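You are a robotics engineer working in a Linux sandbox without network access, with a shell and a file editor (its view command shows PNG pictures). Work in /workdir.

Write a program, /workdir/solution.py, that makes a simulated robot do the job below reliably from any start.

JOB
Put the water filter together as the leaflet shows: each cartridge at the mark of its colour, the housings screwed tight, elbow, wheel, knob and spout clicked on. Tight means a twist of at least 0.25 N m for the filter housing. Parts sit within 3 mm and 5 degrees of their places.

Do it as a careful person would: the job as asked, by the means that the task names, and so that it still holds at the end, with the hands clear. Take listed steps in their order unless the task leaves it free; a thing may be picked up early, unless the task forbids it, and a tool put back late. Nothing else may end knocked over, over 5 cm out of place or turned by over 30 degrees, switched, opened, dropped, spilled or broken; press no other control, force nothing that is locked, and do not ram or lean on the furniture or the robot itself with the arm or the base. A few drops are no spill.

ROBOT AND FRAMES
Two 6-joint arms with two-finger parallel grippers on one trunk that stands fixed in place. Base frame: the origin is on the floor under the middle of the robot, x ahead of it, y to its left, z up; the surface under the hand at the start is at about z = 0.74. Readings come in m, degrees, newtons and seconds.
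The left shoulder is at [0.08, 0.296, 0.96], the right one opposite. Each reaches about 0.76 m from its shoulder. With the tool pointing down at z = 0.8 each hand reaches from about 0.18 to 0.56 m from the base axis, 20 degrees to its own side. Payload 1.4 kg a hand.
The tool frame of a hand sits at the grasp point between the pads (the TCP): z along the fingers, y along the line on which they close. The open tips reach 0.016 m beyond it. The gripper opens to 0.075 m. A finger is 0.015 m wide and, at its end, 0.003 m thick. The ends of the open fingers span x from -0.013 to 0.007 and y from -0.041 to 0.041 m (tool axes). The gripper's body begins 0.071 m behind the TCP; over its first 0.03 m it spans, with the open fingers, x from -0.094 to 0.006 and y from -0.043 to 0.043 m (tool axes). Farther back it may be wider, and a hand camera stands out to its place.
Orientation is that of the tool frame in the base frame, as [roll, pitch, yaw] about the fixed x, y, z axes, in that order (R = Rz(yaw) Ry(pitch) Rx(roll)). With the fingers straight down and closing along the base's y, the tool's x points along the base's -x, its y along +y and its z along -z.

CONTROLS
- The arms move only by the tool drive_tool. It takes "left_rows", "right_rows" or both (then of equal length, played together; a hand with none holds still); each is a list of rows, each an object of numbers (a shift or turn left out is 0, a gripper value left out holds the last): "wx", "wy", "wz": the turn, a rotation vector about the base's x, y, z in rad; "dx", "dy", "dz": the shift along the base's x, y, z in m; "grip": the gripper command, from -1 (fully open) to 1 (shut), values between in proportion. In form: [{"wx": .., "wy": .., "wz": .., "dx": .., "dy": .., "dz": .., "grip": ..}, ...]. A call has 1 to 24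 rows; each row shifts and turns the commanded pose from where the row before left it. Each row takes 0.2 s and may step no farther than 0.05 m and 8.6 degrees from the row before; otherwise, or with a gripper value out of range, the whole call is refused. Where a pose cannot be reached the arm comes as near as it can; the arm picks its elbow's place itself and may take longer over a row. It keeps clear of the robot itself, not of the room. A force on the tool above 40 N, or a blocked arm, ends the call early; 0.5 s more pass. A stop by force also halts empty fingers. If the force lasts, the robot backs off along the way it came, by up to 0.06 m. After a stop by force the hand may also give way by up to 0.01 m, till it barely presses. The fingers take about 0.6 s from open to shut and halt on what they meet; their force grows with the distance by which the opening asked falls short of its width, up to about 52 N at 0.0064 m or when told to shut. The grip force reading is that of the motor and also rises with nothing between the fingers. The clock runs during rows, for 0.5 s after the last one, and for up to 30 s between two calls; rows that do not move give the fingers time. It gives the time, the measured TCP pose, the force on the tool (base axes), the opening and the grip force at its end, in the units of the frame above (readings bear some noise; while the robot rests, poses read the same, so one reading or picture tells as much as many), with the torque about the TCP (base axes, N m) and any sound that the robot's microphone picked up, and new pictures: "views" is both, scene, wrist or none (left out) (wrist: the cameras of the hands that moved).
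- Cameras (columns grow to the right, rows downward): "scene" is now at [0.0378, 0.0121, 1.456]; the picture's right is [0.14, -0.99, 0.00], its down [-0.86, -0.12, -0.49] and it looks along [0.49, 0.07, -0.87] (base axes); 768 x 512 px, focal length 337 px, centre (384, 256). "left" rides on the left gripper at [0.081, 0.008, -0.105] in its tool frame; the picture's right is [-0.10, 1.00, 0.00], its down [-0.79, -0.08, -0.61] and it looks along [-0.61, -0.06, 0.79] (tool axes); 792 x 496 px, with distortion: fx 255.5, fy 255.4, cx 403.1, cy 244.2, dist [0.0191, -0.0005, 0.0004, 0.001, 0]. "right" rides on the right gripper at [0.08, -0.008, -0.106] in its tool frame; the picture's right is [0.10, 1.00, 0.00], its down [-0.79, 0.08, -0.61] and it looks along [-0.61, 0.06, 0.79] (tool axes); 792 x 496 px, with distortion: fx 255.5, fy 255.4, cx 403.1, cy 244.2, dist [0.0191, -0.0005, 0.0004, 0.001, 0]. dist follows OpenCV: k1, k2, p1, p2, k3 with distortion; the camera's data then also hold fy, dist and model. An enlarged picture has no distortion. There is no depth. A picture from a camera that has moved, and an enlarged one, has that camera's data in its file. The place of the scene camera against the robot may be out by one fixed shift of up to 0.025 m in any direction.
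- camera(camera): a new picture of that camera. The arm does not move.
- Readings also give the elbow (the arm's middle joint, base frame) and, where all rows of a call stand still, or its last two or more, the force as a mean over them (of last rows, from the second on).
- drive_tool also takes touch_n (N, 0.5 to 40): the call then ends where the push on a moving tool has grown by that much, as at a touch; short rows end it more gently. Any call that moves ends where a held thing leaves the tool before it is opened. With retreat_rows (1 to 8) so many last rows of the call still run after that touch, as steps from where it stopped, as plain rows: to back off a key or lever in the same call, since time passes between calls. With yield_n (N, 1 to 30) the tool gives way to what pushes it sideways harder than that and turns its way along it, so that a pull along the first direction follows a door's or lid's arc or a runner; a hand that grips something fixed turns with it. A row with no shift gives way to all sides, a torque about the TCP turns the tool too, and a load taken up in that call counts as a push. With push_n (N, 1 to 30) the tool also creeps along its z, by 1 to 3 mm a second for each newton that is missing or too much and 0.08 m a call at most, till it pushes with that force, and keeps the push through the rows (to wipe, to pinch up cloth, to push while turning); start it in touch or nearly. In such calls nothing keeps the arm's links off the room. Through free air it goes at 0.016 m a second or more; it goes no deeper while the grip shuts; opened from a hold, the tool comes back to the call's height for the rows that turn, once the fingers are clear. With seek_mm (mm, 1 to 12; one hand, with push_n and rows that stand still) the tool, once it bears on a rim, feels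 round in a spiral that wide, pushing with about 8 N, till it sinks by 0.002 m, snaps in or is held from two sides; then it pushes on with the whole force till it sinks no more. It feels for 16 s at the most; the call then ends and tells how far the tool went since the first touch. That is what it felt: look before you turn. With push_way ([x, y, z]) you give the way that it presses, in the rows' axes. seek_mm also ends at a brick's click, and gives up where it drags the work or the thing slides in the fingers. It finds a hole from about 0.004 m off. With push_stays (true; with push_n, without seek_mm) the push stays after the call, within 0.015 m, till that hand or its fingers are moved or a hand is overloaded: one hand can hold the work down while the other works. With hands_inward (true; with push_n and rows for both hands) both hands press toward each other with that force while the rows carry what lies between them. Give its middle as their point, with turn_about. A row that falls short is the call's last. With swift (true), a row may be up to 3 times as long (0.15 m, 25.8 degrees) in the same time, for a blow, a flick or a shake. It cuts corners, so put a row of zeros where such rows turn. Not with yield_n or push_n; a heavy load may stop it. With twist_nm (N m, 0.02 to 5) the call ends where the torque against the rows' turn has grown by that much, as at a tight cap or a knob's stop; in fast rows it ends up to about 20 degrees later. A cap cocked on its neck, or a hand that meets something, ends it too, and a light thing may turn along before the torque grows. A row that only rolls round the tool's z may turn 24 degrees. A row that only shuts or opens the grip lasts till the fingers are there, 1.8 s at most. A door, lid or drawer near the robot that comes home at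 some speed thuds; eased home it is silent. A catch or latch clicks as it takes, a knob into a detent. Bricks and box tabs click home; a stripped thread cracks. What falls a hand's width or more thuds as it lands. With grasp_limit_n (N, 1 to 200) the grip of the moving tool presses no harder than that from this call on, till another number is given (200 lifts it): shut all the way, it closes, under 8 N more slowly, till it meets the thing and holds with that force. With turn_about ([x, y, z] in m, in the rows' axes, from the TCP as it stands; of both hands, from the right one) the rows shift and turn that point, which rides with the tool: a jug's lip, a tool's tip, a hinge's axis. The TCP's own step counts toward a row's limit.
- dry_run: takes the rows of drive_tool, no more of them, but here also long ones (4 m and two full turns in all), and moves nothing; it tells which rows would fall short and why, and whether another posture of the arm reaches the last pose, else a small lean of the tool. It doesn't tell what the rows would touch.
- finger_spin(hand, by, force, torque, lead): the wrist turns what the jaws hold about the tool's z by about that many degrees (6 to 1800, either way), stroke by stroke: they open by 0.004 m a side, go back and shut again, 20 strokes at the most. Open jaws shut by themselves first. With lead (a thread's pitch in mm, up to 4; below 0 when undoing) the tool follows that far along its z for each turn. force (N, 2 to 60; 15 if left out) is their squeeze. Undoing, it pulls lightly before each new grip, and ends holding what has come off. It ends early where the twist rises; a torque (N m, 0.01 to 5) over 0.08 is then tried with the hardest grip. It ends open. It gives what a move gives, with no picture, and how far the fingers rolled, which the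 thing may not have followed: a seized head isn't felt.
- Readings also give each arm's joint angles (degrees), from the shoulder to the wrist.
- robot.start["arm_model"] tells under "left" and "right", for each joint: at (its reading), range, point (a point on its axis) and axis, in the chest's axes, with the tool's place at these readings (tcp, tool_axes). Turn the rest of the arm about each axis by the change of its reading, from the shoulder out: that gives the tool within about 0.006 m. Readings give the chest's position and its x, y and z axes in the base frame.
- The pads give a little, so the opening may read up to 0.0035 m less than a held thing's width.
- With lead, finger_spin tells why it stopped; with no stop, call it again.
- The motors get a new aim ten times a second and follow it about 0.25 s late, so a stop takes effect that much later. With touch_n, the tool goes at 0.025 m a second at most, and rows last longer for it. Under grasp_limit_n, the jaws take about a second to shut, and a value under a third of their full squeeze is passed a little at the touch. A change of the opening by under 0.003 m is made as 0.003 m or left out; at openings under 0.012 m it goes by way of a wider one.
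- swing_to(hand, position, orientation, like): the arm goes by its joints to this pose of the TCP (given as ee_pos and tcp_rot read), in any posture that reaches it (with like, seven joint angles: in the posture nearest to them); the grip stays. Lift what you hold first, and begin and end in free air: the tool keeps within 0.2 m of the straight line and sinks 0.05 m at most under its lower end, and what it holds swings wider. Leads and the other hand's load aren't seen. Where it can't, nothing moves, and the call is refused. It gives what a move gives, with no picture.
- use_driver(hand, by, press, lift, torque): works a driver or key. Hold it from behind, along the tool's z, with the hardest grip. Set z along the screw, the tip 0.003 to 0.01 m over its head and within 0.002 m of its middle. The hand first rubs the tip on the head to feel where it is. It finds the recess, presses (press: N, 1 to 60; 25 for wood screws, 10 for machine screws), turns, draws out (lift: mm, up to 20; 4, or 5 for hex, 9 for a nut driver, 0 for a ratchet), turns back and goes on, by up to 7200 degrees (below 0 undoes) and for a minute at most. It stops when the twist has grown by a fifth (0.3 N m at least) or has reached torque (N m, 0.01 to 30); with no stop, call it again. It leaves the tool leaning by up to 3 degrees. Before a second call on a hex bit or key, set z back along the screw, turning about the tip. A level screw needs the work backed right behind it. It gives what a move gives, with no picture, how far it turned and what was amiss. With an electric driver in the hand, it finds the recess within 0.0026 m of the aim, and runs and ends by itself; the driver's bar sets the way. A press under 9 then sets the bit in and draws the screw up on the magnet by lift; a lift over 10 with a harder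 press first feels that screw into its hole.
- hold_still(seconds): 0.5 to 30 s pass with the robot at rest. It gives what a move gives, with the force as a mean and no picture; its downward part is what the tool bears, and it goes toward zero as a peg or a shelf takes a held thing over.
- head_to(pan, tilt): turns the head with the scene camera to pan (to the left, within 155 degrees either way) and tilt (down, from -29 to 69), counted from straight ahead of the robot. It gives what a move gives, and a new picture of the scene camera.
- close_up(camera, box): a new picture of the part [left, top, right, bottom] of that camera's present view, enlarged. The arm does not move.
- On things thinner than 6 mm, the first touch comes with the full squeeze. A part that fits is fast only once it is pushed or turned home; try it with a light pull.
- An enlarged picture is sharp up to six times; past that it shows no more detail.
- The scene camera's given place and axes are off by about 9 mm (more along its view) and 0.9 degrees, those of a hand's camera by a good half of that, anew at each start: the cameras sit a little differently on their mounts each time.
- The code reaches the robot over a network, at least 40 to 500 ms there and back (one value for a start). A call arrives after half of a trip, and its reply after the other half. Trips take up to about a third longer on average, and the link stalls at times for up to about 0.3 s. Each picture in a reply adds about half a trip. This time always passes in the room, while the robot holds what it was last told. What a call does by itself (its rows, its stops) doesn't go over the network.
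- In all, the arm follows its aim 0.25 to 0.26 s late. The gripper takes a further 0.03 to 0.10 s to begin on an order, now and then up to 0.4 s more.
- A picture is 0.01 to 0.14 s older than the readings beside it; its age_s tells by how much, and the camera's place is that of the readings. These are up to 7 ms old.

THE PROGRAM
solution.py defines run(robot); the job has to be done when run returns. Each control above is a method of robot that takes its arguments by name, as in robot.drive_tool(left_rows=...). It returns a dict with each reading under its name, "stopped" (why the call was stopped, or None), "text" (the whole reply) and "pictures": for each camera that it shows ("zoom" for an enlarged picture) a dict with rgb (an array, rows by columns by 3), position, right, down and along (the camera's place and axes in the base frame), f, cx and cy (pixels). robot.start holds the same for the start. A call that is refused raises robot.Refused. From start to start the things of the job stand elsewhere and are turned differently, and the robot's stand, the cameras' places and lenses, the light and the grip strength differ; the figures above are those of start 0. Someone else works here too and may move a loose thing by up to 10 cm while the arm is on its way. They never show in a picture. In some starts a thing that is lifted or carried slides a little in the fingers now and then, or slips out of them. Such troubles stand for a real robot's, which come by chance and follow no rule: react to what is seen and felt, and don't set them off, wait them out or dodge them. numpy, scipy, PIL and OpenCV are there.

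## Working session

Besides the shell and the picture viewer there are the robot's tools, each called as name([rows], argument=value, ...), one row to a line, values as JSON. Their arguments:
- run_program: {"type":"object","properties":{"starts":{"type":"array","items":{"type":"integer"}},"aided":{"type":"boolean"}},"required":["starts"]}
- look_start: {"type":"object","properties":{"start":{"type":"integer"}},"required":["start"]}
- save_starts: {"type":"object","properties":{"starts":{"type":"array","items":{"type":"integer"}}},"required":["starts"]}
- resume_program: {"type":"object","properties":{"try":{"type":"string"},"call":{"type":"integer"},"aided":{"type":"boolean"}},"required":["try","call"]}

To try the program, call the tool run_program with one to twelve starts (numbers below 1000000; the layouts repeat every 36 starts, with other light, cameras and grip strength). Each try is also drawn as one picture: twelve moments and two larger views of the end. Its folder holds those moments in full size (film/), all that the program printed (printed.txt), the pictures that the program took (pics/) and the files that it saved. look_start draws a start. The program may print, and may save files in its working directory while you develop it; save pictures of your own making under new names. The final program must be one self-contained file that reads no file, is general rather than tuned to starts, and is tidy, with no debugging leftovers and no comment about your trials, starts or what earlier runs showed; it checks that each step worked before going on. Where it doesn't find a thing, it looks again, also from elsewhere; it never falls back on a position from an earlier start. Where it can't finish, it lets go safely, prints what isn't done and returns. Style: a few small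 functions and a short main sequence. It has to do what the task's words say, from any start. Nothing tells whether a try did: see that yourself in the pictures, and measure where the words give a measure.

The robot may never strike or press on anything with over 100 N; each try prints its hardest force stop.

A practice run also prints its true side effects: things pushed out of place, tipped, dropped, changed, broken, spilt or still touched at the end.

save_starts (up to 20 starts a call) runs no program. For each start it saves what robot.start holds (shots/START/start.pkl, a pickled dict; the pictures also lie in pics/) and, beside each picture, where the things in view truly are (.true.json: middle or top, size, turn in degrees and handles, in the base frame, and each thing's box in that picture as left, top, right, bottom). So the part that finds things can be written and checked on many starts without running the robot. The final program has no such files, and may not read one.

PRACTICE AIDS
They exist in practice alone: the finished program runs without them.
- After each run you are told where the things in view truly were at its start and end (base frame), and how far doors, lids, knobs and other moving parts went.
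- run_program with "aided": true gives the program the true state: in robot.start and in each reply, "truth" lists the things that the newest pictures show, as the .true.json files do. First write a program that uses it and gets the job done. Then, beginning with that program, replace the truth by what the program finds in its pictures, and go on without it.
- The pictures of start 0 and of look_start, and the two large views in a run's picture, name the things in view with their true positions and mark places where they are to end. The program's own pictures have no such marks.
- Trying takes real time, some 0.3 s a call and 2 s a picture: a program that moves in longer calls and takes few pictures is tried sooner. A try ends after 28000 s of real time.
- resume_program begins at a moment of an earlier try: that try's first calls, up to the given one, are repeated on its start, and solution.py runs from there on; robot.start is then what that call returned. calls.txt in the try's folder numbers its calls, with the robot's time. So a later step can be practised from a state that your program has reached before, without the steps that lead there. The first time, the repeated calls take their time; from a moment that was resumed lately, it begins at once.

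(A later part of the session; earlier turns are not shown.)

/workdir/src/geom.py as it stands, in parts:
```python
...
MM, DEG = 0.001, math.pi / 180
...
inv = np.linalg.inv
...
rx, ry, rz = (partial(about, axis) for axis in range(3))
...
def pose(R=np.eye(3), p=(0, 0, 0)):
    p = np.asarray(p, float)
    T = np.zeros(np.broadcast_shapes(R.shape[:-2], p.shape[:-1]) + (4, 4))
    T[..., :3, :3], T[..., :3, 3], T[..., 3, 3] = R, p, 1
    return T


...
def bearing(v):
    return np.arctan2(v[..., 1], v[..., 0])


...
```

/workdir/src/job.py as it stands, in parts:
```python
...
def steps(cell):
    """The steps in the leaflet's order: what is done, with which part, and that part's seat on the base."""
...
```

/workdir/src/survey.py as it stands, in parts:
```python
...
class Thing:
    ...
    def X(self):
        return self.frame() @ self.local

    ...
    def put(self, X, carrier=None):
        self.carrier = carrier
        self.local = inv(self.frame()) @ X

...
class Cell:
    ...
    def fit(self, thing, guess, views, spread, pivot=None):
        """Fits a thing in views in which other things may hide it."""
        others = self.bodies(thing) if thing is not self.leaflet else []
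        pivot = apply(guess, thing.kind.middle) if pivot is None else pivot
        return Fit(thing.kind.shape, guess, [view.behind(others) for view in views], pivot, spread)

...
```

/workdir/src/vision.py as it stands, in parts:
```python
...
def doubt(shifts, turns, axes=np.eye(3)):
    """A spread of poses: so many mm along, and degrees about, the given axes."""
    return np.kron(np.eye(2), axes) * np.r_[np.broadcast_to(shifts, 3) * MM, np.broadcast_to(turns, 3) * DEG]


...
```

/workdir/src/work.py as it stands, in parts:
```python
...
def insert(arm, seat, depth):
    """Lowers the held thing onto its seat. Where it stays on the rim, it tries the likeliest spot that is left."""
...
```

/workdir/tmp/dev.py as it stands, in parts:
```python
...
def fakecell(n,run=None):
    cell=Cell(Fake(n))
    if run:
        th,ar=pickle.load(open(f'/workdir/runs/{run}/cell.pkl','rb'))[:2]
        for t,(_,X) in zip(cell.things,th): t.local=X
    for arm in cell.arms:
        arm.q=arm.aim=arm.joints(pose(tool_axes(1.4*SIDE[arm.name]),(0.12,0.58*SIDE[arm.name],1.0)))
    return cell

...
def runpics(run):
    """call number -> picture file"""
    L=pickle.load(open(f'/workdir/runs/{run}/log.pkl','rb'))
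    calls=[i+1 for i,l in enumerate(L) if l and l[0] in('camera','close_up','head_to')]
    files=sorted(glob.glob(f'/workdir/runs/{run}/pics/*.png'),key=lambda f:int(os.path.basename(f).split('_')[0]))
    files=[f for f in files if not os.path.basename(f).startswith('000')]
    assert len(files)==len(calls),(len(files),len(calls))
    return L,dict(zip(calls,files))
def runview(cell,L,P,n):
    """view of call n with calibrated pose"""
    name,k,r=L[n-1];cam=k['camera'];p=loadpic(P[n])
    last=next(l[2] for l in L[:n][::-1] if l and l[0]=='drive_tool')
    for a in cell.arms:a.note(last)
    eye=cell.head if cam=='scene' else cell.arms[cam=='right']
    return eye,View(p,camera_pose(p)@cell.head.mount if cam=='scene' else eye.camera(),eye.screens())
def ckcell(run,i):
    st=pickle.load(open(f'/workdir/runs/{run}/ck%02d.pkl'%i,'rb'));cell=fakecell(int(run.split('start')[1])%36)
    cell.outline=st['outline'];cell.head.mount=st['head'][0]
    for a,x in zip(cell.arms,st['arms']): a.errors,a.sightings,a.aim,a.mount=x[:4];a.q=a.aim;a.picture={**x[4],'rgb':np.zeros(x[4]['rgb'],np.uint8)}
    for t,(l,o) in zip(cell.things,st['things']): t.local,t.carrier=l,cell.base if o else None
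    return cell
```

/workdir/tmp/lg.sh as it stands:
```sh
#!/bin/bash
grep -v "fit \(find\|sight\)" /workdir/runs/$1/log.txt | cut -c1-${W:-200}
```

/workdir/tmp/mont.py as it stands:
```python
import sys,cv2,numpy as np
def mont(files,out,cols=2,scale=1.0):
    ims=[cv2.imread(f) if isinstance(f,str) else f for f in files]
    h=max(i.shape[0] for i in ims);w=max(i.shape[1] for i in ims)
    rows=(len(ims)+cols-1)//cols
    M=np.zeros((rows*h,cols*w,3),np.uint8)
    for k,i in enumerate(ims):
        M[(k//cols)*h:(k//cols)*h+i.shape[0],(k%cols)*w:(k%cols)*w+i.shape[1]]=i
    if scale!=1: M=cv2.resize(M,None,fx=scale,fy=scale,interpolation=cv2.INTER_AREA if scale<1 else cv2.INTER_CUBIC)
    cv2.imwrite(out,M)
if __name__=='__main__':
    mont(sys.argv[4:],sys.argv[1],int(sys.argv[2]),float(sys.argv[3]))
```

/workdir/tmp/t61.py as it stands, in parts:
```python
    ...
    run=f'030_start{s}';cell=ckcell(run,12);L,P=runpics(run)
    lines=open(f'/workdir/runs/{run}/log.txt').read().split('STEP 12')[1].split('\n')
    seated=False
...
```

View /workdir/tmp/m.png

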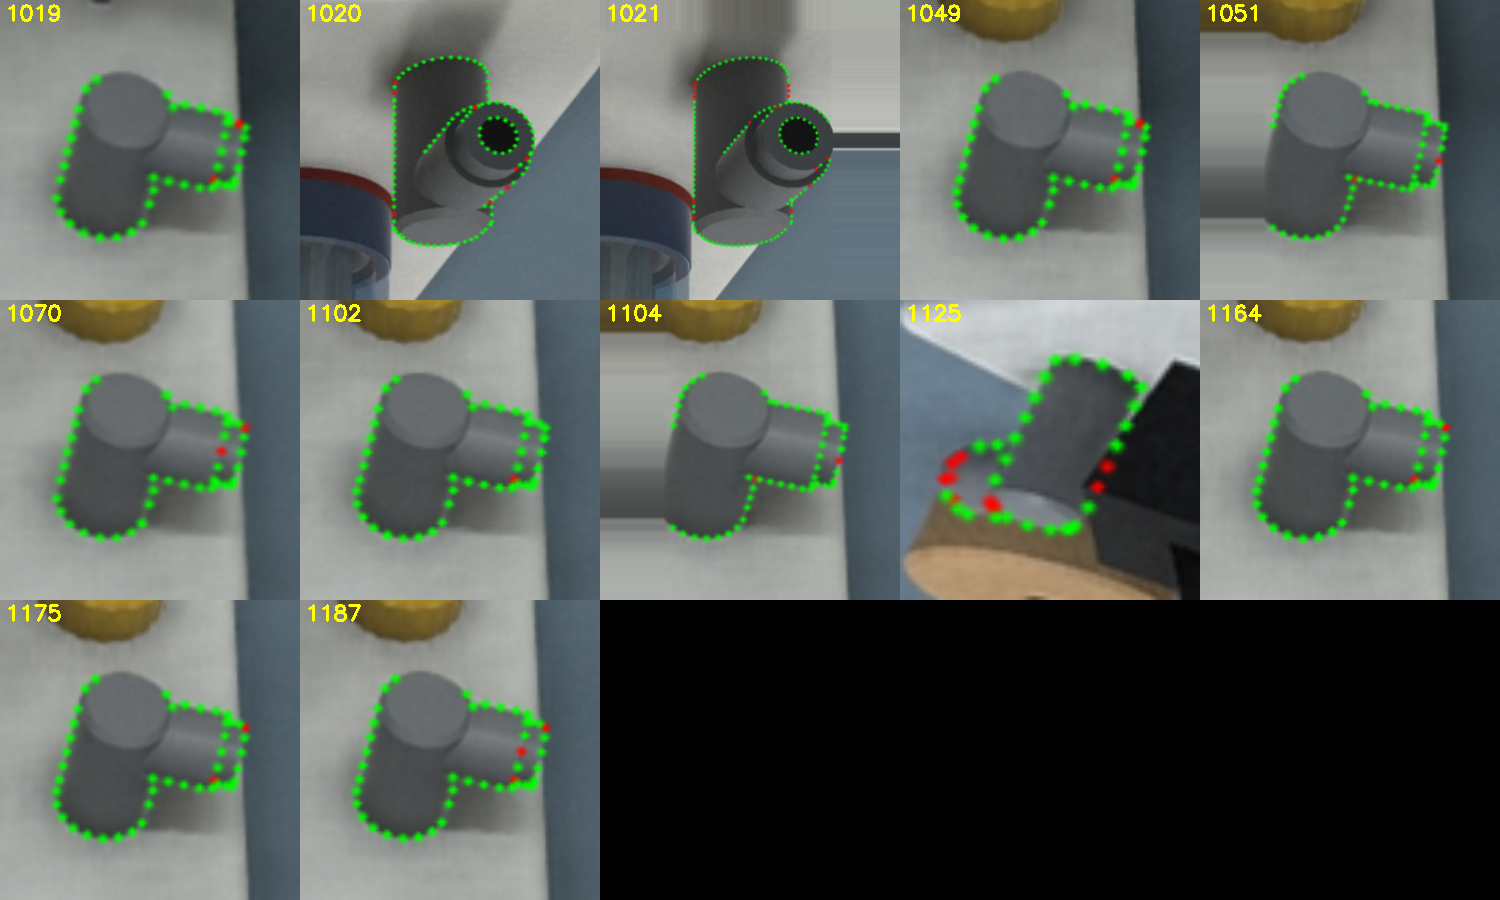

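```bash
cd /workdir; W=200 tmp/lg.sh 037_start413 | grep "fit look_at_base base\|fit strayed base\|STEP\|shifted" | awk '/STEP|shifted/{print substr($0,1,80);next}{s=$0; sub(/.*step/,"",s); split(s,a,/[][ ]+/); if (a[2]*a[2]+a[3]*a[3]>9) print substr($0,1,150)}' | head -40
```

```text
[85 126s] === STEP 0 ring
[116 155s]   fit look_at_base base share 0.92 n 316 at [642.65 -20.99 741.6 ] step [ 1.41 -2.68  1.53] [ 0.11 -0.3  -0.01] sd [0.11 0.13 0.14]
[119 157s]   fit look_at_base base share 0.93 n 336 at [640.97 -18.45 740.  ] step [-1.65  2.56  0.  ] [-0.01  0.    0.02] sd [0.19 0.11 0.1 ]
[155 190s] === STEP 1 ring
[201 240s] === STEP 2 ring
[239 273s] === STEP 3 green cartridge
[296 330s] === STEP 4 black cartridge
[357 388s] === STEP 5 white cartridge
[416 441s] === STEP 6 housing
[571 707s] === STEP 7 housing
[773 1008s] === STEP 8 housing
[981 1327s] === STEP 9 elbow
[1094 1480s] === STEP 10 wheel
[1140 1527s] === STEP 11 knob
[1191 1589s] === STEP 12 spout
[1209 1609s]   fit look_at_base base share 0.88 n 72 at [642.24 -22.35 741.85] step [ 1.27 -3.95  1.68] [ 0.1  -0.08  0.02] sd [0.89 0.19 0.52]
[1220 1638s]   fit look_at_base base share 0.87 n 154 at [641.05 -18.49 739.99] step [-1.25  3.84 -0.  ] [-0.    0.   -0.02] sd [0.3 0.2 0.1]
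[1247 1674s]   fit look_at_base base share 0.88 n 132 at [635.65 -19.76 739.99] step [-10.2   -2.94  -0.01] [-0.   -0.   -1.79] sd [0.34 0.22 0.1 ]
[1248 1674s]   fit look_at_base base share 0.90 n 102 at [636.63 -23.51 741.68] step [ 0.67 -3.77  2.05] [-0.06 -0.22 -0.06] sd [0.78 0.1  0.36]
[1259 1699s]   fit look_at_base base share 0.92 n 132 at [635.62 -19.82 739.99] step [-0.93  3.72 -0.  ] [-0.    0.    0.03] sd [0.33 0.2  0.1 ]
[1284 1734s]   fit look_at_base base share 0.92 n 125 at [629.3  -21.16 739.99] step [-12.    -3.1   -0.01] [-0.   -0.   -2.09] sd [0.37 0.25 0.1 ]
[1285 1734s]   fit look_at_base base share 0.86 n 101 at [630.28 -24.4  741.68] step [ 0.61 -3.31  1.88] [-0.02 -0.16 -0.1 ] sd [0.81 0.11 0.37]
[1296 1759s]   fit look_at_base base share 0.95 n 114 at [629.28 -21.18 739.99] step [-0.84  3.26 -0.  ] [-0.    0.    0.06] sd [0.4  0.24 0.1 ]
[1354 1841s]   fit look_at_base base share 0.87 n 109 at [629.36 -24.85 741.34] step [ 0.65 -3.56  1.68] [-0.07 -0.16 -0.07] sd [0.81 0.1  0.35]
[1366 1873s]   fit look_at_base base share 0.93 n 112 at [628.44 -21.33 739.99] step [-0.74  3.57 -0.  ] [-0.    0.    0.06] sd [0.4  0.24 0.1 ]
[1422 1957s]   fit look_at_base base share 0.94 n 117 at [625.34 -21.9  739.99] step [-5.81 -1.32 -0.  ] [-0. -0. -1.] sd [0.4  0.24 0.1 ]
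[1423 1957s]   fit look_at_base base share 0.85 n 97 at [626.48 -25.61 742.14] step [ 0.72 -3.79  2.27] [ 0.01 -0.21 -0.11] sd [0.83 0.12 0.39]
[1434 1984s]   fit look_at_base base share 0.95 n 116 at [625.34 -21.97 739.99] step [-0.96  3.69 -0.  ] [-0.    0.    0.06] sd [0.42 0.23 0.1 ]
[1450 2004s]   fit look_at_base base share 0.82 n 97 at [626.51 -24.96 742.28] step [ 0.75 -3.07  2.46] [-0.01 -0.21 -0.1 ] sd [0.84 0.14 0.39]
[1461 2031s]   fit look_at_base base share 0.93 n 119 at [625.33 -21.97 739.99] step [-0.93  3.06 -0.  ] [-0.    0.    0.09] sd [0.42 0.23 0.1 ]
```

```bash
cd /workdir && W=200 tmp/lg.sh 037_start413 | sed -n '/STEP 12/,$p' | grep -v "strayed\|  fit look_at_base" | awk '/   down/{n++; last=$0; next} {if(n){print "   ("n" downs) " last; n=0}; print}' | cut -c1-175
```

```text
[1191 1589s] === STEP 12 spout
[1195 1589s] take spout right h-14 l58 [ 0.  0. 54.]
[1198 1596s]   fit look spout share 0.70 n 138 at [ 675.35 -312.15  745.2 ] step [ 2.67 -3.75  1.81] [-0.22  0.01 -1.94] sd [1.15 0.39 0.58]
[1200 1598s]   fit look spout share 0.65 n 115 at [ 675.29 -312.7   745.31] step [-0.2  -0.18  0.31] [-0.3   0.02 -0.23] sd [1.02 0.39 0.4 ]
[1203 1602s] gripped spout 16.799999999999997 err [-0.54 -0.56 -0.23]
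[1206 1607s] bring True h-0 l60 [ 0.7  -0.17  0.78]
[1210 1609s]   fit look_in_hand spout share 0.71 n 89 at [ 699.27 -173.76  828.06] step [-0.23  0.62  0.68] [-0.27 -0.04 -0.02] sd [0.9  0.15 0.39]
[1210 1609s]   fit look_in_hand spout share 0.88 n 90 at [ 694.63 -174.    829.1 ] step [-5.03  0.4   1.72] [-0.3  -0.21  0.1 ] sd [1.13 0.14 0.25]
[1222 1638s] match_turn best 0.0 [(0.39, 23, -0.2, 1.32), (0.67, 30, 1.1, 1.23), (0.81, 16, 0.2, 1.2), (0.2, 49, -0.2, 1.31)] TRUE {}
[1223 1644s] trued TRUE {}
   (18 downs) [1241 1661s]    down -13 [ 2.59  0.36 22.01] [-0.6 -1.4  4.4]
[1242 1664s]    coaxed [-33.21  -7.44  -0.89] [ 2.1 -0.2  0.4]
[1243 1666s]    relaxed [-34.46  -6.9   19.42] [10.2  2.1 -3.9]
[1244 1669s]    coaxed [-55.26 -11.03  20.12] [1.7 0.3 2.8]
[1245 1671s]    relaxed [-75.48 -15.89  22.16] [ 0.8 -1.  -1.7]
[1249 1674s]   fit look_in_hand spout share 0.69 n 89 at [ 671.47 -175.46  820.66] step [-0.18  0.53  0.66] [0.19 0.1  0.08] sd [0.87 0.15 0.37]
[1249 1674s]   fit look_in_hand spout share 0.82 n 89 at [ 670.04 -175.56  821.8 ] step [-3.54  0.39  1.77] [ 0.23 -1.93  0.39] sd [1.23 0.15 0.25]
[1249 1674s] lined up off [ -4.64 -15.35  43.68] tilt [-0.12  1.    1.99] F [-1.5  0.2 -0.4] M [ 0.04 -0.05 -0.03] w 16.5
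[1261 1699s] match_turn best -2.0 [(0.36, 25, -2.8, 1.23), (0.87, 30, -1.7, 1.23), (0.87, 30, -1.2, 1.15), (0.26, 47, -2.6, 1.3)] TRUE {}
[1262 1705s] trued TRUE {}
   (16 downs) [1278 1721s]    down -10 [ 2.81  0.6  22.06] [0.2 0.6 4.9]
[1279 1725s]    coaxed [-32.35  -5.52  -0.85] [3.7 1.7 0.9]
[1280 1726s]    relaxed [-32.97  -5.49  17.6 ] [ 8.7  0.9 -2.2]
[1281 1730s]    coaxed [-42.21  -6.72  18.55] [ 8.1  0.4 -0.6]
[1282 1731s]    relaxed [-58.3 -10.3  22.4] [-0.2 -0.5 -0.3]
[1286 1734s]   fit look_in_hand spout share 0.70 n 90 at [ 662.41 -178.93  818.39] step [-0.19  0.55  0.57] [ 0.19 -0.09 -0.03] sd [0.87 0.14 0.39]
[1286 1734s]   fit look_in_hand spout share 0.85 n 89 at [ 659.89 -178.92  819.16] step [-2.49  0.55  1.35] [0.19 0.14 0.18] sd [1.28 0.14 0.34]
[1286 1734s] lined up off [ -3.06 -12.53  41.55] tilt [ 0.3  -0.14  1.8 ] F [-1.8  0.1 -1.2] M [ 0.04 -0.04 -0.03] w 16.8
[1298 1759s] match_turn best -2.0 [(0.69, 32, -1.2, 1.2), (0.42, 24, -2.3, 0.96), (0.41, 29, -1.1, 0.95), (0.22, 46, -2.7, 1.21)] TRUE {}
[1299 1765s] trued TRUE {}
   (11 downs) [1310 1776s]    down 3 [ 5.27  0.72 21.64] [0.2 0.3 3.3]
[1311 1779s]    coaxed [ 0.86 -2.13 19.3 ] [2.8 0.4 2.9]
[1312 1781s]    relaxed [ 1.51 -1.61 21.49] [ 0.7 -0.2 -0.2]
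[1316 1782s]   fit look_in_hand spout share 0.68 n 88 at [ 667.12 -181.33  813.9 ] step [-0.13  0.51  0.72] [ 0.13 -0.09 -0.12] sd [0.86 0.16 0.35]
[1316 1782s]   fit look_in_hand spout share 0.77 n 90 at [ 665.04 -181.01  815.21] step [-5.38  0.68  1.96] [ 0.3  -3.41 -0.06] sd [1.24 0.16 0.25]
[1316 1782s] lined up off [ 2.06 -8.27 36.35] tilt [-0.48 -0.1  -0.18] F [ 0.5 -0.1 -1.9] M [0.01 0.   0.03] w 16.8
[1328 1808s] match_turn best -2.0 [(0.3, 33, -1.2, 1.0), (0.0, 0, -2.0, 1.5), (0.81, 32, -1.4, 1.35), (0.24, 49, -1.7, 1.25)] TRUE {}
[1329 1815s] trued TRUE {}
   (20 downs) [1349 1834s]    down -19 [ 2.79  0.85 21.61] [-0.8 -0.8  4.1]
[1350 1838s]    coaxed [-33.78  -6.61   0.33] [ 2.2 -0.1 -1.2]
[1351 1839s]    relaxed [-34.59  -7.52  22.  ] [ 7.8  1.9 -2.2]
[1355 1841s]   fit look_in_hand spout share 0.69 n 87 at [ 649.15 -184.21  820.01] step [-0.    0.41  0.72] [-0.   -0.15 -0.13] sd [0.82 0.17 0.33]
[1355 1841s]   fit look_in_hand spout share 0.80 n 89 at [ 646.55 -183.82  821.29] step [-5.31  0.6   1.91] [ 0.21 -3.   -0.07] sd [1.1  0.18 0.22]
[1355 1841s] lined up off [  0.62 -24.49  43.4 ] tilt [0.27 0.21 0.24] F [-3.  -0.4  0.2] M [ 0.   -0.01 -0.01] w 16.5
[1368 1873s] match_turn best -2.0 [(0.74, 35, -0.3, 1.09), (0.62, 29, -1.8, 1.34), (0.6, 40, -0.6, 0.63), (0.21, 48, -1.9, 1.26)] TRUE {}
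[1369 1880s] trued TRUE {}
   (12 downs) [1381 1892s]    down 2 [ 5.34 -0.45 20.25] [ 4.6 -0.1 -0.7]
[1382 1895s]    coaxed [ 3.16  0.   19.4 ] [4.2 1.4 2. ]
[1383 1897s]    relaxed [ 3.33 -0.51 22.62] [-0.7  0.7 -1.1]
[1387 1898s]   fit look_in_hand spout share 0.57 n 88 at [ 664.1  -182.41  812.8 ] step [-0.05  0.37  0.51] [-0.11  0.    0.01] sd [0.89 0.15 0.35]
[1387 1898s]   fit look_in_hand spout share 0.69 n 89 at [ 664.19 -182.25  813.49] step [-3.79  0.52  1.15] [-0.1  -4.03 -0.04] sd [1.25 0.18 0.33]
[1387 1898s]   fit look_in_hand spout share 0.72 n 89 at [ 669.02 -182.06  815.3 ] step [-3.82  0.56  2.5 ] [ 2.09 15.77 -0.02] sd [1.68 0.16 0.36]
[1387 1898s]   fit look_in_hand spout share 0.58 n 96 at [ 652.53 -181.99  815.53] step [1.96 0.48 1.24] [ -1.88 -10.47   0.03] sd [1.31 0.15 0.42]
[1387 1898s]   fit look_in_hand spout share 0.53 n 68 at [ 705.   -184.87  827.13] step [ 2.21 -0.54 -0.12] [1.53 5.26 0.93] sd [3.75 0.22 0.82]
[1387 1898s]   fit look_in_hand spout share 0.29 n 69 at [ 619.17 -178.93  855.04] step [ 3.95 -0.28  9.63] [ 0.64 15.7  -0.3 ] sd [2.86 0.5  0.53]
[1387 1898s] lined up off [ 2.86 -9.6  35.26] tilt [-1.32 -0.26  0.25] F [-0.4 -0.6 -0.4] M [ 0.05 -0.03 -0.02] w 16.5
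[1399 1924s] match_turn best -4.0 [(0.3, 33, -4.2, 1.04), (0.9, 41, -2.7, 1.08), (0.0, 0, -4.0, 1.5), (0.32, 50, -3.0, 1.24)] TRUE {}
[1400 1930s] trued TRUE {}
   (16 downs) [1416 1945s]    down -6 [ 2.68  0.98 21.5 ] [ 0.3 -1.3  3.5]
[1417 1948s]    coaxed [-29.5   -5.16  -1.41] [1.5 0.4 1.2]
[1418 1950s]    relaxed [-28.25  -3.76  12.36] [ 5.4  0.9 -1.2]
[1419 1953s]    coaxed [-33.73  -4.55  12.88] [ 8.   2.2 -1.4]
[1420 1954s]    relaxed [-40.94  -6.57  22.33] [ 0.8 -0.2 -0.7]
[1424 1957s]   fit look_in_hand spout share 0.74 n 90 at [ 655.72 -179.71  821.1 ] step [-0.14  0.58  0.57] [0.14 0.03 0.04] sd [0.83 0.14 0.37]
[1424 1957s]   fit look_in_hand spout share 0.78 n 88 at [ 652.91 -180.52  821.99] step [-2.37  0.36  1.46] [-0.48  0.64  0.27] sd [1.26 0.14 0.28]
[1424 1957s] lined up off [ -4.19 -11.68  43.88] tilt [0.2  0.42 1.  ] F [ 2.6  0.3 -2.2] M [ 0.05 -0.04 -0.02] w 16.5
[1436 1984s] match_turn best -2.0 [(0.62, 32, -0.7, 1.26), (0.92, 24, -1.5, 1.0), (0.85, 34, -1.5, 1.22), (0.19, 47, -2.1, 1.27)] TRUE {}
[1437 1990s] trued TRUE {}
   (8 downs) [1445 1998s]    down 13 [ 4.5   0.99 21.61] [0.  0.3 3.1]
[1446 2001s]    coaxed [ 1.53  1.48 19.89] [1.5 0.8 4. ]
[1447 2003s]    relaxed [ 2.16  1.43 23.  ] [ 2.6  0.4 -0.1]
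[1451 2004s]   fit look_in_hand spout share 0.66 n 90 at [ 663.4  -181.22  815.07] step [0.01 0.42 0.69] [-0.08 -0.1   0.03] sd [0.87 0.15 0.37]
[1451 2004s]   fit look_in_hand spout share 0.85 n 91 at [ 659.65 -180.66  816.31] step [-5.41  0.74  1.9 ] [ 0.17 -1.86 -0.06] sd [1.59 0.15 0.32]
[1451 2004s] lined up off [-1.46 -4.17 37.63] tilt [-0.18 -0.22  0.25] F [ 1.7  1.3 -1. ] M [ 0.03 -0.04  0.  ] w 16.5
[1463 2031s] match_turn best -2.0 [(0.56, 34, -1.2, 1.09), (0.87, 38, -1.9, 1.28), (1.0, 21, -1.8, 1.06), (0.39, 49, -1.8, 1.03)] TRUE {}
[1464 2037s] trued TRUE {}
   (17 downs) [1481 2051s]    down -11 [ 3.76 -0.    0.83] [-1.7 -0.8  0.9]
[1493 2072s] match_turn best 2.0 [(0.8, 142, 1.5, 0.63), (0.86, 168, 1.6, 1.3), (0.86, 111, 1.6, 0.73), (0.85, 134, 1.3, 0.38)] TRUE {}
[1493 2072s] sight_spout 121.51021233475113 TRUE {}
[1493 2072s] swivel 121.51021233475113 right h51 l75 [ 80.   0. 119.] -96.06349848258424
[1497 2091s]   fit look spout share 0.81 n 200 at [ 667.14 -180.74  776.47] step [ 0.44 -2.    1.47] [ 0.02 -0.51  2.75] sd [0.6  2.37 0.51]
[1499 2094s]   fit look spout share 0.83 n 179 at [ 666.9  -180.62  777.76] step [-0.25  0.12  1.29] [-0.29 -0.16 -0.07] sd [0.26 0.5  0.16]
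[1502 2098s] gripped spout 8.1 err [-1.01 -1.39  0.02]
[1518 2136s] match_turn best 6.0 [(0.0, 0, 6.0, 1.5), (0.94, 102, 6.2, 0.83), (0.81, 27, 5.4, 1.24), (0.82, 143, 5.7, 0.38)] TRUE {}
[1518 2136s] sight_spout 31.415730281620696 TRUE {}
[1518 2136s] swivel 31.415730281620686 right h36 l75 [ 80.   0. 119.] -33.41573028162069
[1522 2150s]   fit look spout share 0.83 n 138 at [ 666.38 -181.57  775.38] step [-1.27 -2.67  0.38] [-2.42 -0.7   0.86] sd [1.9 1.6 0.7]
[1524 2152s]   fit look spout share 0.78 n 148 at [ 666.12 -180.63  776.54] step [-0.26  0.94  1.16] [ 0.93 -0.17 -0.56] sd [0.88 0.74 0.46]
[1526 2156s] gripped spout 8.1 err [-1.87 -0.13  1.52]
[1541 2186s] match_turn best -4.0 [(0.84, 139, -3.9, 0.25), (0.82, 22, -4.0, 1.5), (0.79, 137, -4.0, 0.61), (0.91, 132, -3.7, 0.33)] TRUE {}
[1541 2186s] sight_spout -5.876537659971446 TRUE {}
[1541 2186s] press grip right h48 l86 [ 0.  0. 88.]
[1545 2202s]   fit look spout share 0.68 n 186 at [ 663.36 -184.37  776.01] step [-4.41 -5.12  1.01] [-2.07 -0.    1.2 ] sd [0.76 0.93 0.6 ]
[1547 2204s]   fit look spout share 0.83 n 139 at [ 664.62 -184.48  777.17] step [ 1.26 -0.11  1.16] [-0.21 -0.35 -1.41] sd [0.75 1.08 0.29]
[1550 2208s] gripped spout 7.8 err [-0.78  0.28  0.57]
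[1553 2208s]   fit look_in_hand spout share 0.77 n 62 at [ 665.3  -184.14  776.83] step [-0.05  0.06 -0.36] [ 0.08 -0.61 -0.33] sd [0.31 0.55 0.49]
[1553 2208s]   fit look_in_hand spout share 0.87 n 63 at [ 668.37 -178.92  778.29] step [0.64 1.32 1.05] [ 2.61 -2.14  0.27] sd [0.54 0.88 0.62]
[1553 2208s] taken again -6.350767760955417 TRUE {}
[1566 2238s] match_turn best 0.0 [(0.38, 71, -0.1, 0.57), (0.88, 98, -0.4, 1.06), (0.69, 122, -0.3, 0.32), (0.67, 113, 0.0, 0.31)] TRUE {}
[1566 2238s] sight_spout -6.344973017456186 TRUE {}
[1567 2247s] set straight -0.12590128766075367 TRUE {}
[1568 2248s] press 7.0 off [ 2.28 -2.1  -2.07] tilt [-0.74  0.42 -0.35] F [-1.2 -0.9  8.5] M [-0.09  0.17 -0.02] w 7.8
[1569 2250s] press 8.5 off [ 2.19 -2.2  -2.76] tilt [-1.    0.43 -0.36] F [-2.1 -1.7  9.3] M [-0.07  0.12 -0.01] w 7.8
[1570 2250s] press 10.0 off [ 2.33 -2.45 -3.37] tilt [-0.89  0.45 -0.36] F [-0.4 -1.6 11.4] M [-0.11  0.16  0.01] w 7.8
[1571 2251s] press 11.5 off [ 2.88 -2.17 -3.88] tilt [-1.01  0.44 -0.56] F [-2.5 -0.7 12.6] M [-0.08  0.2   0.04] w 7.8
[1572 2252s] press 13.0 off [ 2.47 -1.46 -4.27] tilt [-0.96  0.22 -0.35] F [-4.8 -0.8 12.8] M [-0.01  0.23  0.  ] w 8.1
[1573 2253s] press 14.5 off [ 1.49  0.42 -4.15] tilt [ 0.04 -0.23 -0.59] F [-4.  -0.6 12.9] M [ 0.    0.38 -0.02] w 8.1
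[1574 2254s] press 16.0 off [ 2.6   3.34 -4.16] tilt [ 0.79 -0.6  -0.85] F [-7.8 -0.6 13.8] M [ 0.01  0.43 -0.03] w 8.1
[1575 2255s] press 17.5 off [-2.24  4.32 -4.82] tilt [ 1.12 -0.67 -0.84] F [-6.1 -3.3 14.2] M [0.05 0.45 0.05] w 8.1
[1576 2256s]   !! drive_tool None {'heard': 'snap'}
[1576 2256s] press 19.0 off [-2.17  4.07 -5.92] tilt [ 1.1  -0.66 -0.84] F [-13.   -4.   17.1] M [ 0.24  0.38 -0.15] w 8.1
[1578 2259s] relaxed off [-1.11  2.   -0.21] tilt [ 1.45  0.32 -0.28] F [-2.5 -1.6  1.3] M [-0.11  0.    0.02] w 8.1
[1583 2272s] cpu 199.908107779
```

```bash
cd /workdir && cat > tmp/raw.py <<'E'
import pickle,sys,numpy as np
np.set_printoptions(precision=1,suppress=True,linewidth=200)
L=pickle.load(open('runs/%s/log.pkl'%sys.argv[1],'rb'))
for i in range(int(sys.argv[2]),int(sys.argv[3])+1):
    n,k,r=L[i-1]
    if n!='drive_tool': continue
    h='left' if 'left_rows' in k else 'right';rows=k[h+'_rows']
    s=np.array([[x[c] for c in ('dx','dy','dz','wx','wy','wz')] for x in rows]).sum(0)*np.repeat((1000,57.3),3)
    print(i,len(rows),s,np.array(r[h+'_ee_pos'])*1000,r[h+'_joint angles'],r[h+'_ft_force'],repr(r['text'].split('time_s')[0][:150]))
E
python tmp/raw.py 037_start413 1223 1246
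```

```text
1223 2 [ -0.6   1.5 -13.9   0.2   0.5  -0. ] [ 681.6 -160.5  873.8] [15.5, 49.4, 0.0, 78.8, -9.0, 103.6, 9.3] [-0.7, -0.1, 0.7] ''
1224 1 [-0.3 -0.1 -1.4  0.1  0.  -0.1] [ 681.  -160.5  873.1] [15.5, 49.4, 0.0, 79.0, -9.1, 103.5, 9.5] [-0.3, -0.3, -0.7] ''
1225 1 [ 0.2 -0.1 -3.  -0.  -0.   0. ] [ 681.4 -160.6  871.5] [15.5, 49.6, 0.0, 79.0, -9.4, 103.5, 9.5] [-0.7, -0.1, 0.1] ''
1226 1 [-0.2 -0.  -3.   0.  -0.  -0. ] [ 681.  -160.3  867.4] [15.5, 50.0, 0.0, 79.3, -9.9, 103.5, 9.5] [-4.7, -0.6, 0.8] ''
1227 1 [ 0.2 -0.2 -3.  -0.  -0.   0. ] [ 681.4 -160.3  865.9] [15.5, 50.2, 0.0, 79.4, -10.5, 103.5, 9.5] [2.1, 1.1, 0.2] ''
1228 1 [-0.2 -0.2 -3.  -0.  -0.   0. ] [ 681.3 -161.2  861.4] [15.5, 50.6, 0.0, 79.6, -10.9, 103.5, 9.5] [0.5, 0.0, 0.6] ''
1229 1 [ 0.   0.5 -3.   0.  -0.  -0. ] [ 681.6 -160.7  859.3] [15.5, 50.9, 0.0, 79.6, -11.3, 103.5, 9.5] [-0.3, 0.4, -0.1] ''
1230 1 [-0.2  0.1 -3.   0.  -0.  -0. ] [ 682.1 -160.7  856.2] [15.5, 51.4, 0.0, 79.6, -11.9, 103.5, 9.5] [0.0, 0.5, -0.9] ''
1231 1 [-0.7  0.1 -3.   0.  -0.  -0. ] [ 682.4 -160.4  855.7] [15.5, 51.5, 0.0, 79.7, -12.3, 103.5, 9.5] [0.2, -1.0, 0.6] ''
1232 1 [-1.  -0.1 -3.   0.  -0.  -0. ] [ 683.2 -160.   855.7] [15.5, 51.5, 0.0, 80.2, -13.5, 103.5, 9.5] [-0.1, 0.2, 0.5] ''
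1233 2 [-2.  -0.5 -3.   0.  -0.  -0. ] [ 683.5 -159.7  856. ] [15.5, 51.4, 0.0, 81.1, -15.2, 103.5, 9.5] [0.4, 0.8, 1.4] ''
1234 2 [-2.7 -0.9 -3.   0.  -0.   0. ] [ 683.3 -159.9  856.1] [15.5, 51.1, 0.0, 82.2, -16.9, 103.5, 9.5] [4.8, 1.7, 0.1] ''
1235 2 [-3.2 -0.9 -3.   0.  -0.   0. ] [ 681.5 -159.7  855.6] [15.6, 50.8, 0.0, 83.8, -18.9, 103.6, 9.6] [2.4, 1.0, 2.5] ''
1236 2 [-2.5 -1.2 -3.  -0.  -0.   0. ] [ 681.2 -160.7  855.5] [15.6, 50.7, 0.0, 84.5, -20.0, 103.8, 9.5] [0.0, -1.2, 2.6] ''
1237 2 [-2.6 -0.5 -3.   0.  -0.  -0. ] [ 679.5 -161.   855.5] [15.6, 50.3, 0.0, 85.9, -21.6, 103.8, 9.6] [0.9, 0.3, 1.8] ''
1238 2 [-1.8 -0.4 -3.   0.  -0.  -0. ] [ 679.1 -161.5  855.4] [15.6, 50.2, 0.0, 86.5, -22.6, 103.7, 9.5] [2.2, 0.5, 2.6] ''
1239 2 [-1.8 -0.2 -3.   0.  -0.  -0. ] [ 678.5 -161.5  855. ] [15.6, 50.1, 0.0, 87.0, -23.4, 103.9, 9.6] [-0.4, 0.9, 3.4] ''
1240 2 [-1.6 -0.2 -3.   0.  -0.  -0. ] [ 678.1 -161.6  855. ] [15.6, 50.1, 0.0, 87.6, -24.4, 103.9, 9.6] [0.2, -0.8, 3.5] ''
1241 2 [-1.7 -0.2 -3.   0.  -0.  -0. ] [ 677.9 -161.6  854.8] [15.6, 50.0, 0.0, 88.1, -25.2, 103.9, 9.5] [-0.6, -1.4, 4.4] ''
1242 14 [-27.3  -6.6 -15.6  -2.4   8.9   0.6] [ 651.3 -167.4  832.2] [15.6, 48.4, 0.0, 88.9, -15.1, 103.4, 10.0] [2.1, -0.2, 0.4] ''
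1243 6 [-7.6 -1.1 27.9  2.3 -9.  -0.4] [ 641.9 -169.4  852.5] [15.6, 43.8, 0.0, 100.1, -30.2, 103.5, 10.3] [10.2, 2.1, -3.9] ''
1244 14 [-29.2  -6.2 -26.7  -2.4   8.7   0.6] [ 625.6 -172.1  853.4] [15.9, 40.8, 0.0, 101.1, -23.4, 104.0, 10.2] [1.7, 0.3, 2.8] ''
1245 4 [ 7.1  2.5 47.7  2.3 -8.8 -0.4] [ 605.5 -176.8  855.5] [16.2, 37.0, 0.0, 107.3, -25.8, 104.3, 10.3] [0.8, -1.0, -1.7] ''
1246 12 [54.8 10.8 23.5 -0.   0.1  0. ] [ 655.6 -165.6  878.7] [15.7, 43.4, 0.0, 88.8, -13.0, 103.6, 10.1] [-1.5, 0.2, -0.4] ''
```

```bash
cd /workdir && cat > tmp/t104.py <<'E'
import sys
sys.path.insert(0,'/workdir/tmp')
from dev import *
say=lambda *a:None
for run in sys.argv[1:]:
    cell=ckcell(run,12);L,P=runpics(run);th=pickle.load(open(f'/workdir/runs/{run}/cell.pkl','rb'))[0]
    cell.base.local=th[0][1]
    n=max(P);out=[]
    for f,t,s in steps(cell)[9:]: t.local,t.carrier=s,cell.base
    eye,v=runview(cell,L,P,n)
    cell.base.put(cell.fit(cell.base,cell.base.X,[v],doubt((4,4,.1),(.05,.05,1.5))).X)
    for t in (cell.elbow,cell.spout):
        fs=[cell.fit(t,t.X@pose(rz(a*DEG)),[v],doubt(1.5,(.5,.5,4)),t.X[:3,3]) for a in (-6,0,6)]
        out.append([(round(f.share,2),f.count,round(bearing((inv(t.X)@f.X)[:3,0])/DEG,1),round(f.covariance[5,5]**.5/DEG,1)) for f in fs])
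    print(run,'base %.1f'%(bearing(cell.base.X[:3,0])/DEG),*out,flush=True)
    print('    ',[l.split('] ')[1][:22].strip() for l in open(f'/workdir/runs/{run}/log.txt') if 'sight_spout' in l or 'press grip' in l][-3:])
E
python tmp/t104.py $(ls runs | grep ^037_) | sed 's/np.float64//g'
```

```text
037_start360 base -100.8 [(0.61, 28, (-5.7), (3.6)), (0.77, 26, (0.5), (2.9)), (0.78, 27, (4.6), (2.9))] [(0.87, 82, (1.5), (0.4)), (0.89, 82, (1.6), (0.4)), (0.87, 82, (1.7), (0.4))]
     ['sight_spout -7.6025368', 'press grip right h67 l', 'sight_spout -9.3882661']
037_start361 base 98.9 [(0.97, 34, (-4.3), (2.7)), (0.94, 33, (-1.3), (2.7)), (0.75, 32, (5.5), (3.1))] [(0.86, 85, (-1.7), (0.6)), (0.82, 85, (-1.5), (0.5)), (0.84, 85, (-1.2), (0.6))]
     ['sight_spout 0.20885612', 'press grip left h-1 l5', 'sight_spout 3.63784368']
037_start362 base -83.9 [(0.69, 29, (-5.0), (3.3)), (0.89, 28, (-0.2), (2.8)), (0.67, 30, (4.7), (3.2))] [(0.67, 73, (-5.9), (0.6)), (0.78, 64, (-1.6), (0.5)), (0.8, 64, (-1.2), (0.6))]
     ['sight_spout -0.9345724', 'press grip right h60 l', 'sight_spout -1.7291739']
037_start363 base -90.5 [(0.85, 34, (-4.5), (3.0)), (0.91, 34, (0.1), (2.7)), (0.82, 34, (4.9), (3.4))] [(0.75, 81, (-1.5), (0.6)), (0.86, 81, (-0.9), (0.5)), (0.86, 81, (-0.6), (0.5))]
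     ['sight_spout 5.86847251', 'press grip right h-95', 'sight_spout 7.50526250']
037_start364 base -93.6 [(0.8, 30, (-4.1), (3.1)), (0.87, 30, (0.4), (2.7)), (0.83, 29, (4.7), (3.1))] [(0.94, 62, (-0.3), (0.5)), (0.94, 62, (-0.2), (0.5)), (0.82, 65, (1.5), (0.5))]
     ['sight_spout 0.31342720', 'press grip right h-78', 'sight_spout 0.36556710']
037_start365 base -75.6 [(0.74, 34, (-4.8), (3.5)), (0.88, 33, (0.3), (2.6)), (0.82, 38, (4.9), (2.9))] [(0.81, 85, (-4.8), (0.5)), (0.8, 85, (-4.6), (0.5)), (0.8, 85, (-4.4), (0.5))]
     ['sight_spout -4.9196770', 'press grip right h54 l', 'sight_spout -6.8283956']
037_start366 base 84.8 [(0.91, 33, (-8.1), (2.7)), (0.68, 34, (-0.6), (3.2)), (0.59, 34, (5.5), (3.6))] [(0.8, 84, (-1.8), (0.6)), (0.78, 83, (-0.7), (0.8)), (0.84, 83, (0.6), (0.5))]
     ['sight_spout -0.4182610', 'press grip left h-16 l', 'sight_spout 0.95181413']
037_start367 base 86.7 [(0.97, 32, (-4.0), (2.8)), (0.97, 32, (-0.6), (2.5)), (0.91, 32, (4.1), (3.2))] [(0.9, 82, (1.2), (0.5)), (0.9, 82, (1.4), (0.4)), (0.94, 82, (1.6), (0.4))]
     ['sight_spout 0.90194200', 'press grip left h-17 l', 'sight_spout 4.86696365']
037_start377 base -80.5 [(0.81, 32, (-4.7), (3.5)), (0.91, 34, (0.2), (2.6)), (0.91, 35, (3.8), (2.9))] [(0.85, 88, (-1.2), (0.5)), (0.85, 88, (-0.9), (0.5)), (0.86, 88, (-0.5), (0.5))]
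     ['sight_spout 0.47747928', 'press grip right h70 l', 'sight_spout -2.0749444']
037_start379 base -85.7 [(0.79, 34, (-5.2), (3.0)), (0.85, 34, (-0.0), (2.7)), (0.79, 34, (4.6), (3.2))] [(0.8, 81, (-2.2), (0.5)), (0.84, 81, (-2.0), (0.5)), (0.83, 81, (-1.2), (0.5))]
     ['sight_spout -1.1306940', 'press grip right h-102', 'sight_spout 0.50431492']
037_start381 base -93.9 [(0.77, 30, (-5.1), (3.0)), (0.9, 29, (0.5), (2.8)), (0.93, 28, (4.6), (3.0))] [(0.87, 67, (-2.6), (0.4)), (0.88, 67, (-2.5), (0.5)), (0.9, 67, (-2.4), (0.4))]
     ['sight_spout -4.8331307', 'press grip right h61 l', 'sight_spout -2.6669477']
037_start413 base -85.6 [(0.84, 32, (-4.7), (3.3)), (0.85, 33, (-0.1), (2.7)), (0.88, 33, (4.2), (3.1))] [(0.93, 88, (-3.8), (0.5)), (0.85, 88, (-3.5), (0.5)), (0.84, 88, (-3.3), (0.5))]
     ['sight_spout -5.8765376', 'press grip right h48 l', 'sight_spout -6.3449730']
```

```bash
cd /workdir && cat > tmp/t105.py <<'E'
import glob,re,numpy as np
np.set_printoptions(precision=1,suppress=True,linewidth=200)
num=lambda s:np.array([float(x) for x in s.split()])
for f in sorted(glob.glob('runs/03[0-7]_start*/log.txt')):
    t=open(f).read()
    if 'STEP 12' not in t: continue
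    t=t[t.index('STEP 12'):]
    if 'trued' not in t: continue
    a=t.index('trued');pre=t[:a];post=t[a:]
    b=re.findall(r'bring True (\S+ \S+)',pre)[-1]
    fits=re.findall(r'\[(\d+) \S+   fit look_in_hand spout share (\S+) n (\d+) at \[(.*?)\] step \[(.*?)\] \[(.*?)\]',pre)
    fits=[x for x in fits if x[0]==fits[-1][0]]
    end=post[:post.index('sight_spout')] if 'sight_spout' in post else post
    tries=end.count('trued')
    last=re.findall(r'(?:down -?\d+|relaxed) \[(.*?)\]',end)
    if len(fits)<2 or not last: continue
    print(f[5:17],b.ljust(10),tries,'tight',fits[0][1],'loose',fits[1][1],'diff',num(fits[1][3])-num(fits[0][3]),'turn',num(fits[1][5])-num(fits[0][5]),'seated',num(last[-1]))
E
python tmp/t105.py | awk '{gsub(/ +/," ")}1' | cut -c1-130
```

```text
033_start231 h-11 l72 1 tight 0.79 loose 0.83 diff [ 1.9 -0.3 0.2] turn [-0.2 -0.8 -0.1] seated [ 1.4 -0.7 0.7]
033_start237 h-19 l60 1 tight 0.65 loose 0.70 diff [-8. 3.4 1.6] turn [ 4.3 10.4 -0.2] seated [ 1.9 -0.8 1.4]
033_start238 h-4 l60 1 tight 0.78 loose 0.77 diff [-1.7 -0.1 -0.7] turn [-0.2 3.7 0.3] seated [3.4 0.8 1.5]
033_start239 h-14 l72 1 tight 0.61 loose 0.58 diff [ 2.8 -0.7 0.3] turn [-0.7 -1.8 -0.1] seated [-3.5 1.3 2.3]
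033_start240 h-90 l-30 1 tight 0.84 loose 0.44 diff [ -0.6 0.9 -10.5] turn [1.7 0.3 0.1] seated [-0.4 1.2 -1.4]
033_start242 h-16 l72 1 tight 0.82 loose 0.81 diff [ 0.1 -0. -0. ] turn [ 0. -0. -0.1] seated [1.2 0.2 0.6]
033_start244 h-21 l72 1 tight 0.75 loose 0.79 diff [ 1. -0.3 -0. ] turn [-0. -0.4 -0.2] seated [-1. -1.5 2.6]
033_start245 h17 l50 3 tight 0.76 loose 0.69 diff [-9. -3.2 1.2] turn [-3.9 11.9 2. ] seated [2.2 1.9 0.6]
033_start246 h-9 l60 32 tight 0.69 loose 0.74 diff [-5.2 0.9 1.2] turn [1.4 8.6 0.5] seated [ 3.2 2.7 21.4]
033_start248 h45 l72 1 tight 0.77 loose 0.74 diff [-0.3 -0.2 0.1] turn [-0.3 0.5 -0.4] seated [-1.3 -0.1 2.4]
033_start249 h32 l72 1 tight 0.81 loose 0.81 diff [0.6 0.5 0. ] turn [ 0.1 -0.1 -0.2] seated [-2.4 -2.1 0.2]
033_start251 h-4 l60 1 tight 0.60 loose 0.72 diff [-0.7 0. 2.3] turn [-0. 0.3 0.1] seated [ 3.1 -0.5 2.8]
034_start238 h-9 l60 1 tight 0.69 loose 0.69 diff [-6.5 0.8 1.3] turn [1.2 9.5 0. ] seated [ 3.6 -0.3 1.6]
034_start239 h-15 l72 1 tight 0.59 loose 0.60 diff [ 2.7 -0.6 0.3] turn [-0.4 -1.5 0.2] seated [-2.4 1.9 1.8]
034_start240 h-5 l72 1 tight 0.77 loose 0.70 diff [ 1.1 -0.1 -0.1] turn [-0.1 0.7 -0. ] seated [2.2 0.1 1.1]
034_start241 h-3 l60 1 tight 0.80 loose 0.81 diff [-3.1 0.1 0.6] turn [0.2 6.1 0.2] seated [ 2.2 -0.2 1.3]
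034_start242 h-16 l72 1 tight 0.83 loose 0.84 diff [ 0.5 -0.1 0. ] turn [-0. -0.2 -0.1] seated [1.6 0.7 0.7]
034_start243 h57 l72 1 tight 0.79 loose 0.81 diff [0.2 0.3 0. ] turn [-0.1 0. -0.3] seated [1.1 3.3 0.9]
034_start244 h-16 l72 1 tight 0.75 loose 0.80 diff [-1.5 0.4 0. ] turn [ 0.3 1.3 -0. ] seated [ 2.1 -0.3 3. ]
034_start245 h42 l60 1 tight 0.77 loose 0.75 diff [-2.7 -2.9 0.9] turn [-4.3 4. 0.6] seated [-0.2 3.4 1.2]
034_start246 h-9 l60 2 tight 0.62 loose 0.67 diff [-5.3 0.8 1.3] turn [1.1 7.9 0.3] seated [ 2.8 -0.3 0.2]
034_start247 h-7 l60 1 tight 0.82 loose 0.82 diff [-1.4 0.1 0.1] turn [-0.1 -0.2 0.7] seated [3.4 1.2 0.4]
036_start329 h11 l72 1 tight 0.85 loose 0.86 diff [1.3 0.2 0.1] turn [ 0.1 -0.5 -0. ] seated [ 1.2 -0.4 2. ]
036_start332 h-5 l72 1 tight 0.67 loose 0.68 diff [-2.1 0.1 0.3] turn [ 0.1 1.3 -0.1] seated [2.7 1.1 1.7]
036_start338 h-10 l60 1 tight 0.69 loose 0.64 diff [-14.5 2.6 4.9] turn [ 3. 18.3 0.3] seated [ 4. -1. 1.1]
036_start341 h-1 l60 1 tight 0.74 loose 0.57 diff [-2.2 0. 1.4] turn [0.2 5.3 0.1] seated [ 4.3 -0.1 0.8]
036_start342 h-20 l60 2 tight 0.76 loose 0.75 diff [ 1.5 -0.4 0. ] turn [-0.3 -1.1 0.5] seated [ 2.6 -0.1 1.3]
036_start343 h-2 l60 1 tight 0.67 loose 0.71 diff [-0.2 -0. 2.1] turn [-0.1 0.2 -0. ] seated [6.1 0.1 1.9]
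036_start344 h-5 l60 1 tight 0.73 loose 0.77 diff [ 2.1 -0.2 0.1] turn [-0.1 -0.9 0.8] seated [1.3 0.1 1.1]
036_start356 h50 l78 1 tight 0.77 loose 0.68 diff [3.4 4.9 0.5] turn [ 1.5 -1. -0.3] seated [-3.5 -0.7 1.9]
036_start357 h48 l72 1 tight 0.76 loose 0.83 diff [2. 2.6 0.2] turn [ 1. -0.8 -0.1] seated [1.1 1.8 1.1]
036_start358 h-8 l60 1 tight 0.69 loose 0.65 diff [-7.8 0.8 1.6] turn [0.8 9.5 1.1] seated [ 2.5 -0.1 1.4]
036_start359 h-4 l61 5 tight 0.68 loose 0.77 diff [-6.9 0.4 2.2] turn [ 0.2 3.1 -0. ] seated [ 5. -1.9 1.8]
037_start360 h-26 l60 1 tight 0.86 loose 0.86 diff [-3.5 2. 1. ] turn [2.9 5.1 0. ] seated [ 4.3 -1.6 0.1]
037_start361 h39 l68 1 tight 0.66 loose 0.80 diff [13.8 10.5 2.7] turn [ 9.7 -12.8 -0.4] seated [2.3 1.6 1.4]
037_start362 h-4 l60 1 tight 0.80 loose 0.79 diff [ 0.9 -0.1 0.3] turn [-0.1 -1.3 0.3] seated [3.7 0.9 2. ]
037_start363 h-11 l60 1 tight 0.82 loose 0.82 diff [ 1.1 -0.1 0. ] turn [-0. -0.4 -0. ] seated [2.2 0.2 1. ]
037_start364 h-14 l60 1 tight 0.75 loose 0.77 diff [ 0.2 -0. 0.5] turn [ 0. -0.1 0. ] seated [ 3.7 -0.9 1.5]
037_start365 h-6 l72 1 tight 0.70 loose 0.73 diff [ 1. -0. 0.1] turn [-0. -0.5 -0.1] seated [ 2.2 -0.1 1.6]
037_start366 h40 l60 1 tight 0.87 loose 0.88 diff [1.5 1.3 0. ] turn [ 1.4 -1.6 -0.1] seated [2. 0.5 0.9]
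037_start367 h46 l60 1 tight 0.73 loose 0.75 diff [2.6 3.2 0.7] turn [ 3.9 -3.2 0.2] seated [ 3.2 4.9 -0.5]
037_start377 h-1 l60 5 tight 0.85 loose 0.90 diff [-2.9 -0.1 0.8] turn [ 0.1 -1.5 -0.4] seated [ 4.1 -0.3 0.3]
037_start379 h-1 l60 1 tight 0.75 loose 0.73 diff [ 3. -0.1 0. ] turn [-0.1 -1.5 0.2] seated [1.6 0.7 1. ]
037_start381 h-19 l60 1 tight 0.64 loose 0.65 diff [ 1.9 -0.9 0.3] turn [-0.8 -1.7 -0. ] seated [ 2.2 -0.4 1.4]
037_start413 h-0 l60 8 tight 0.71 loose 0.88 diff [-4.6 -0.2 1. ] turn [-0. -0.2 0.1] seated [ 3.8 -0. 0.8]
```

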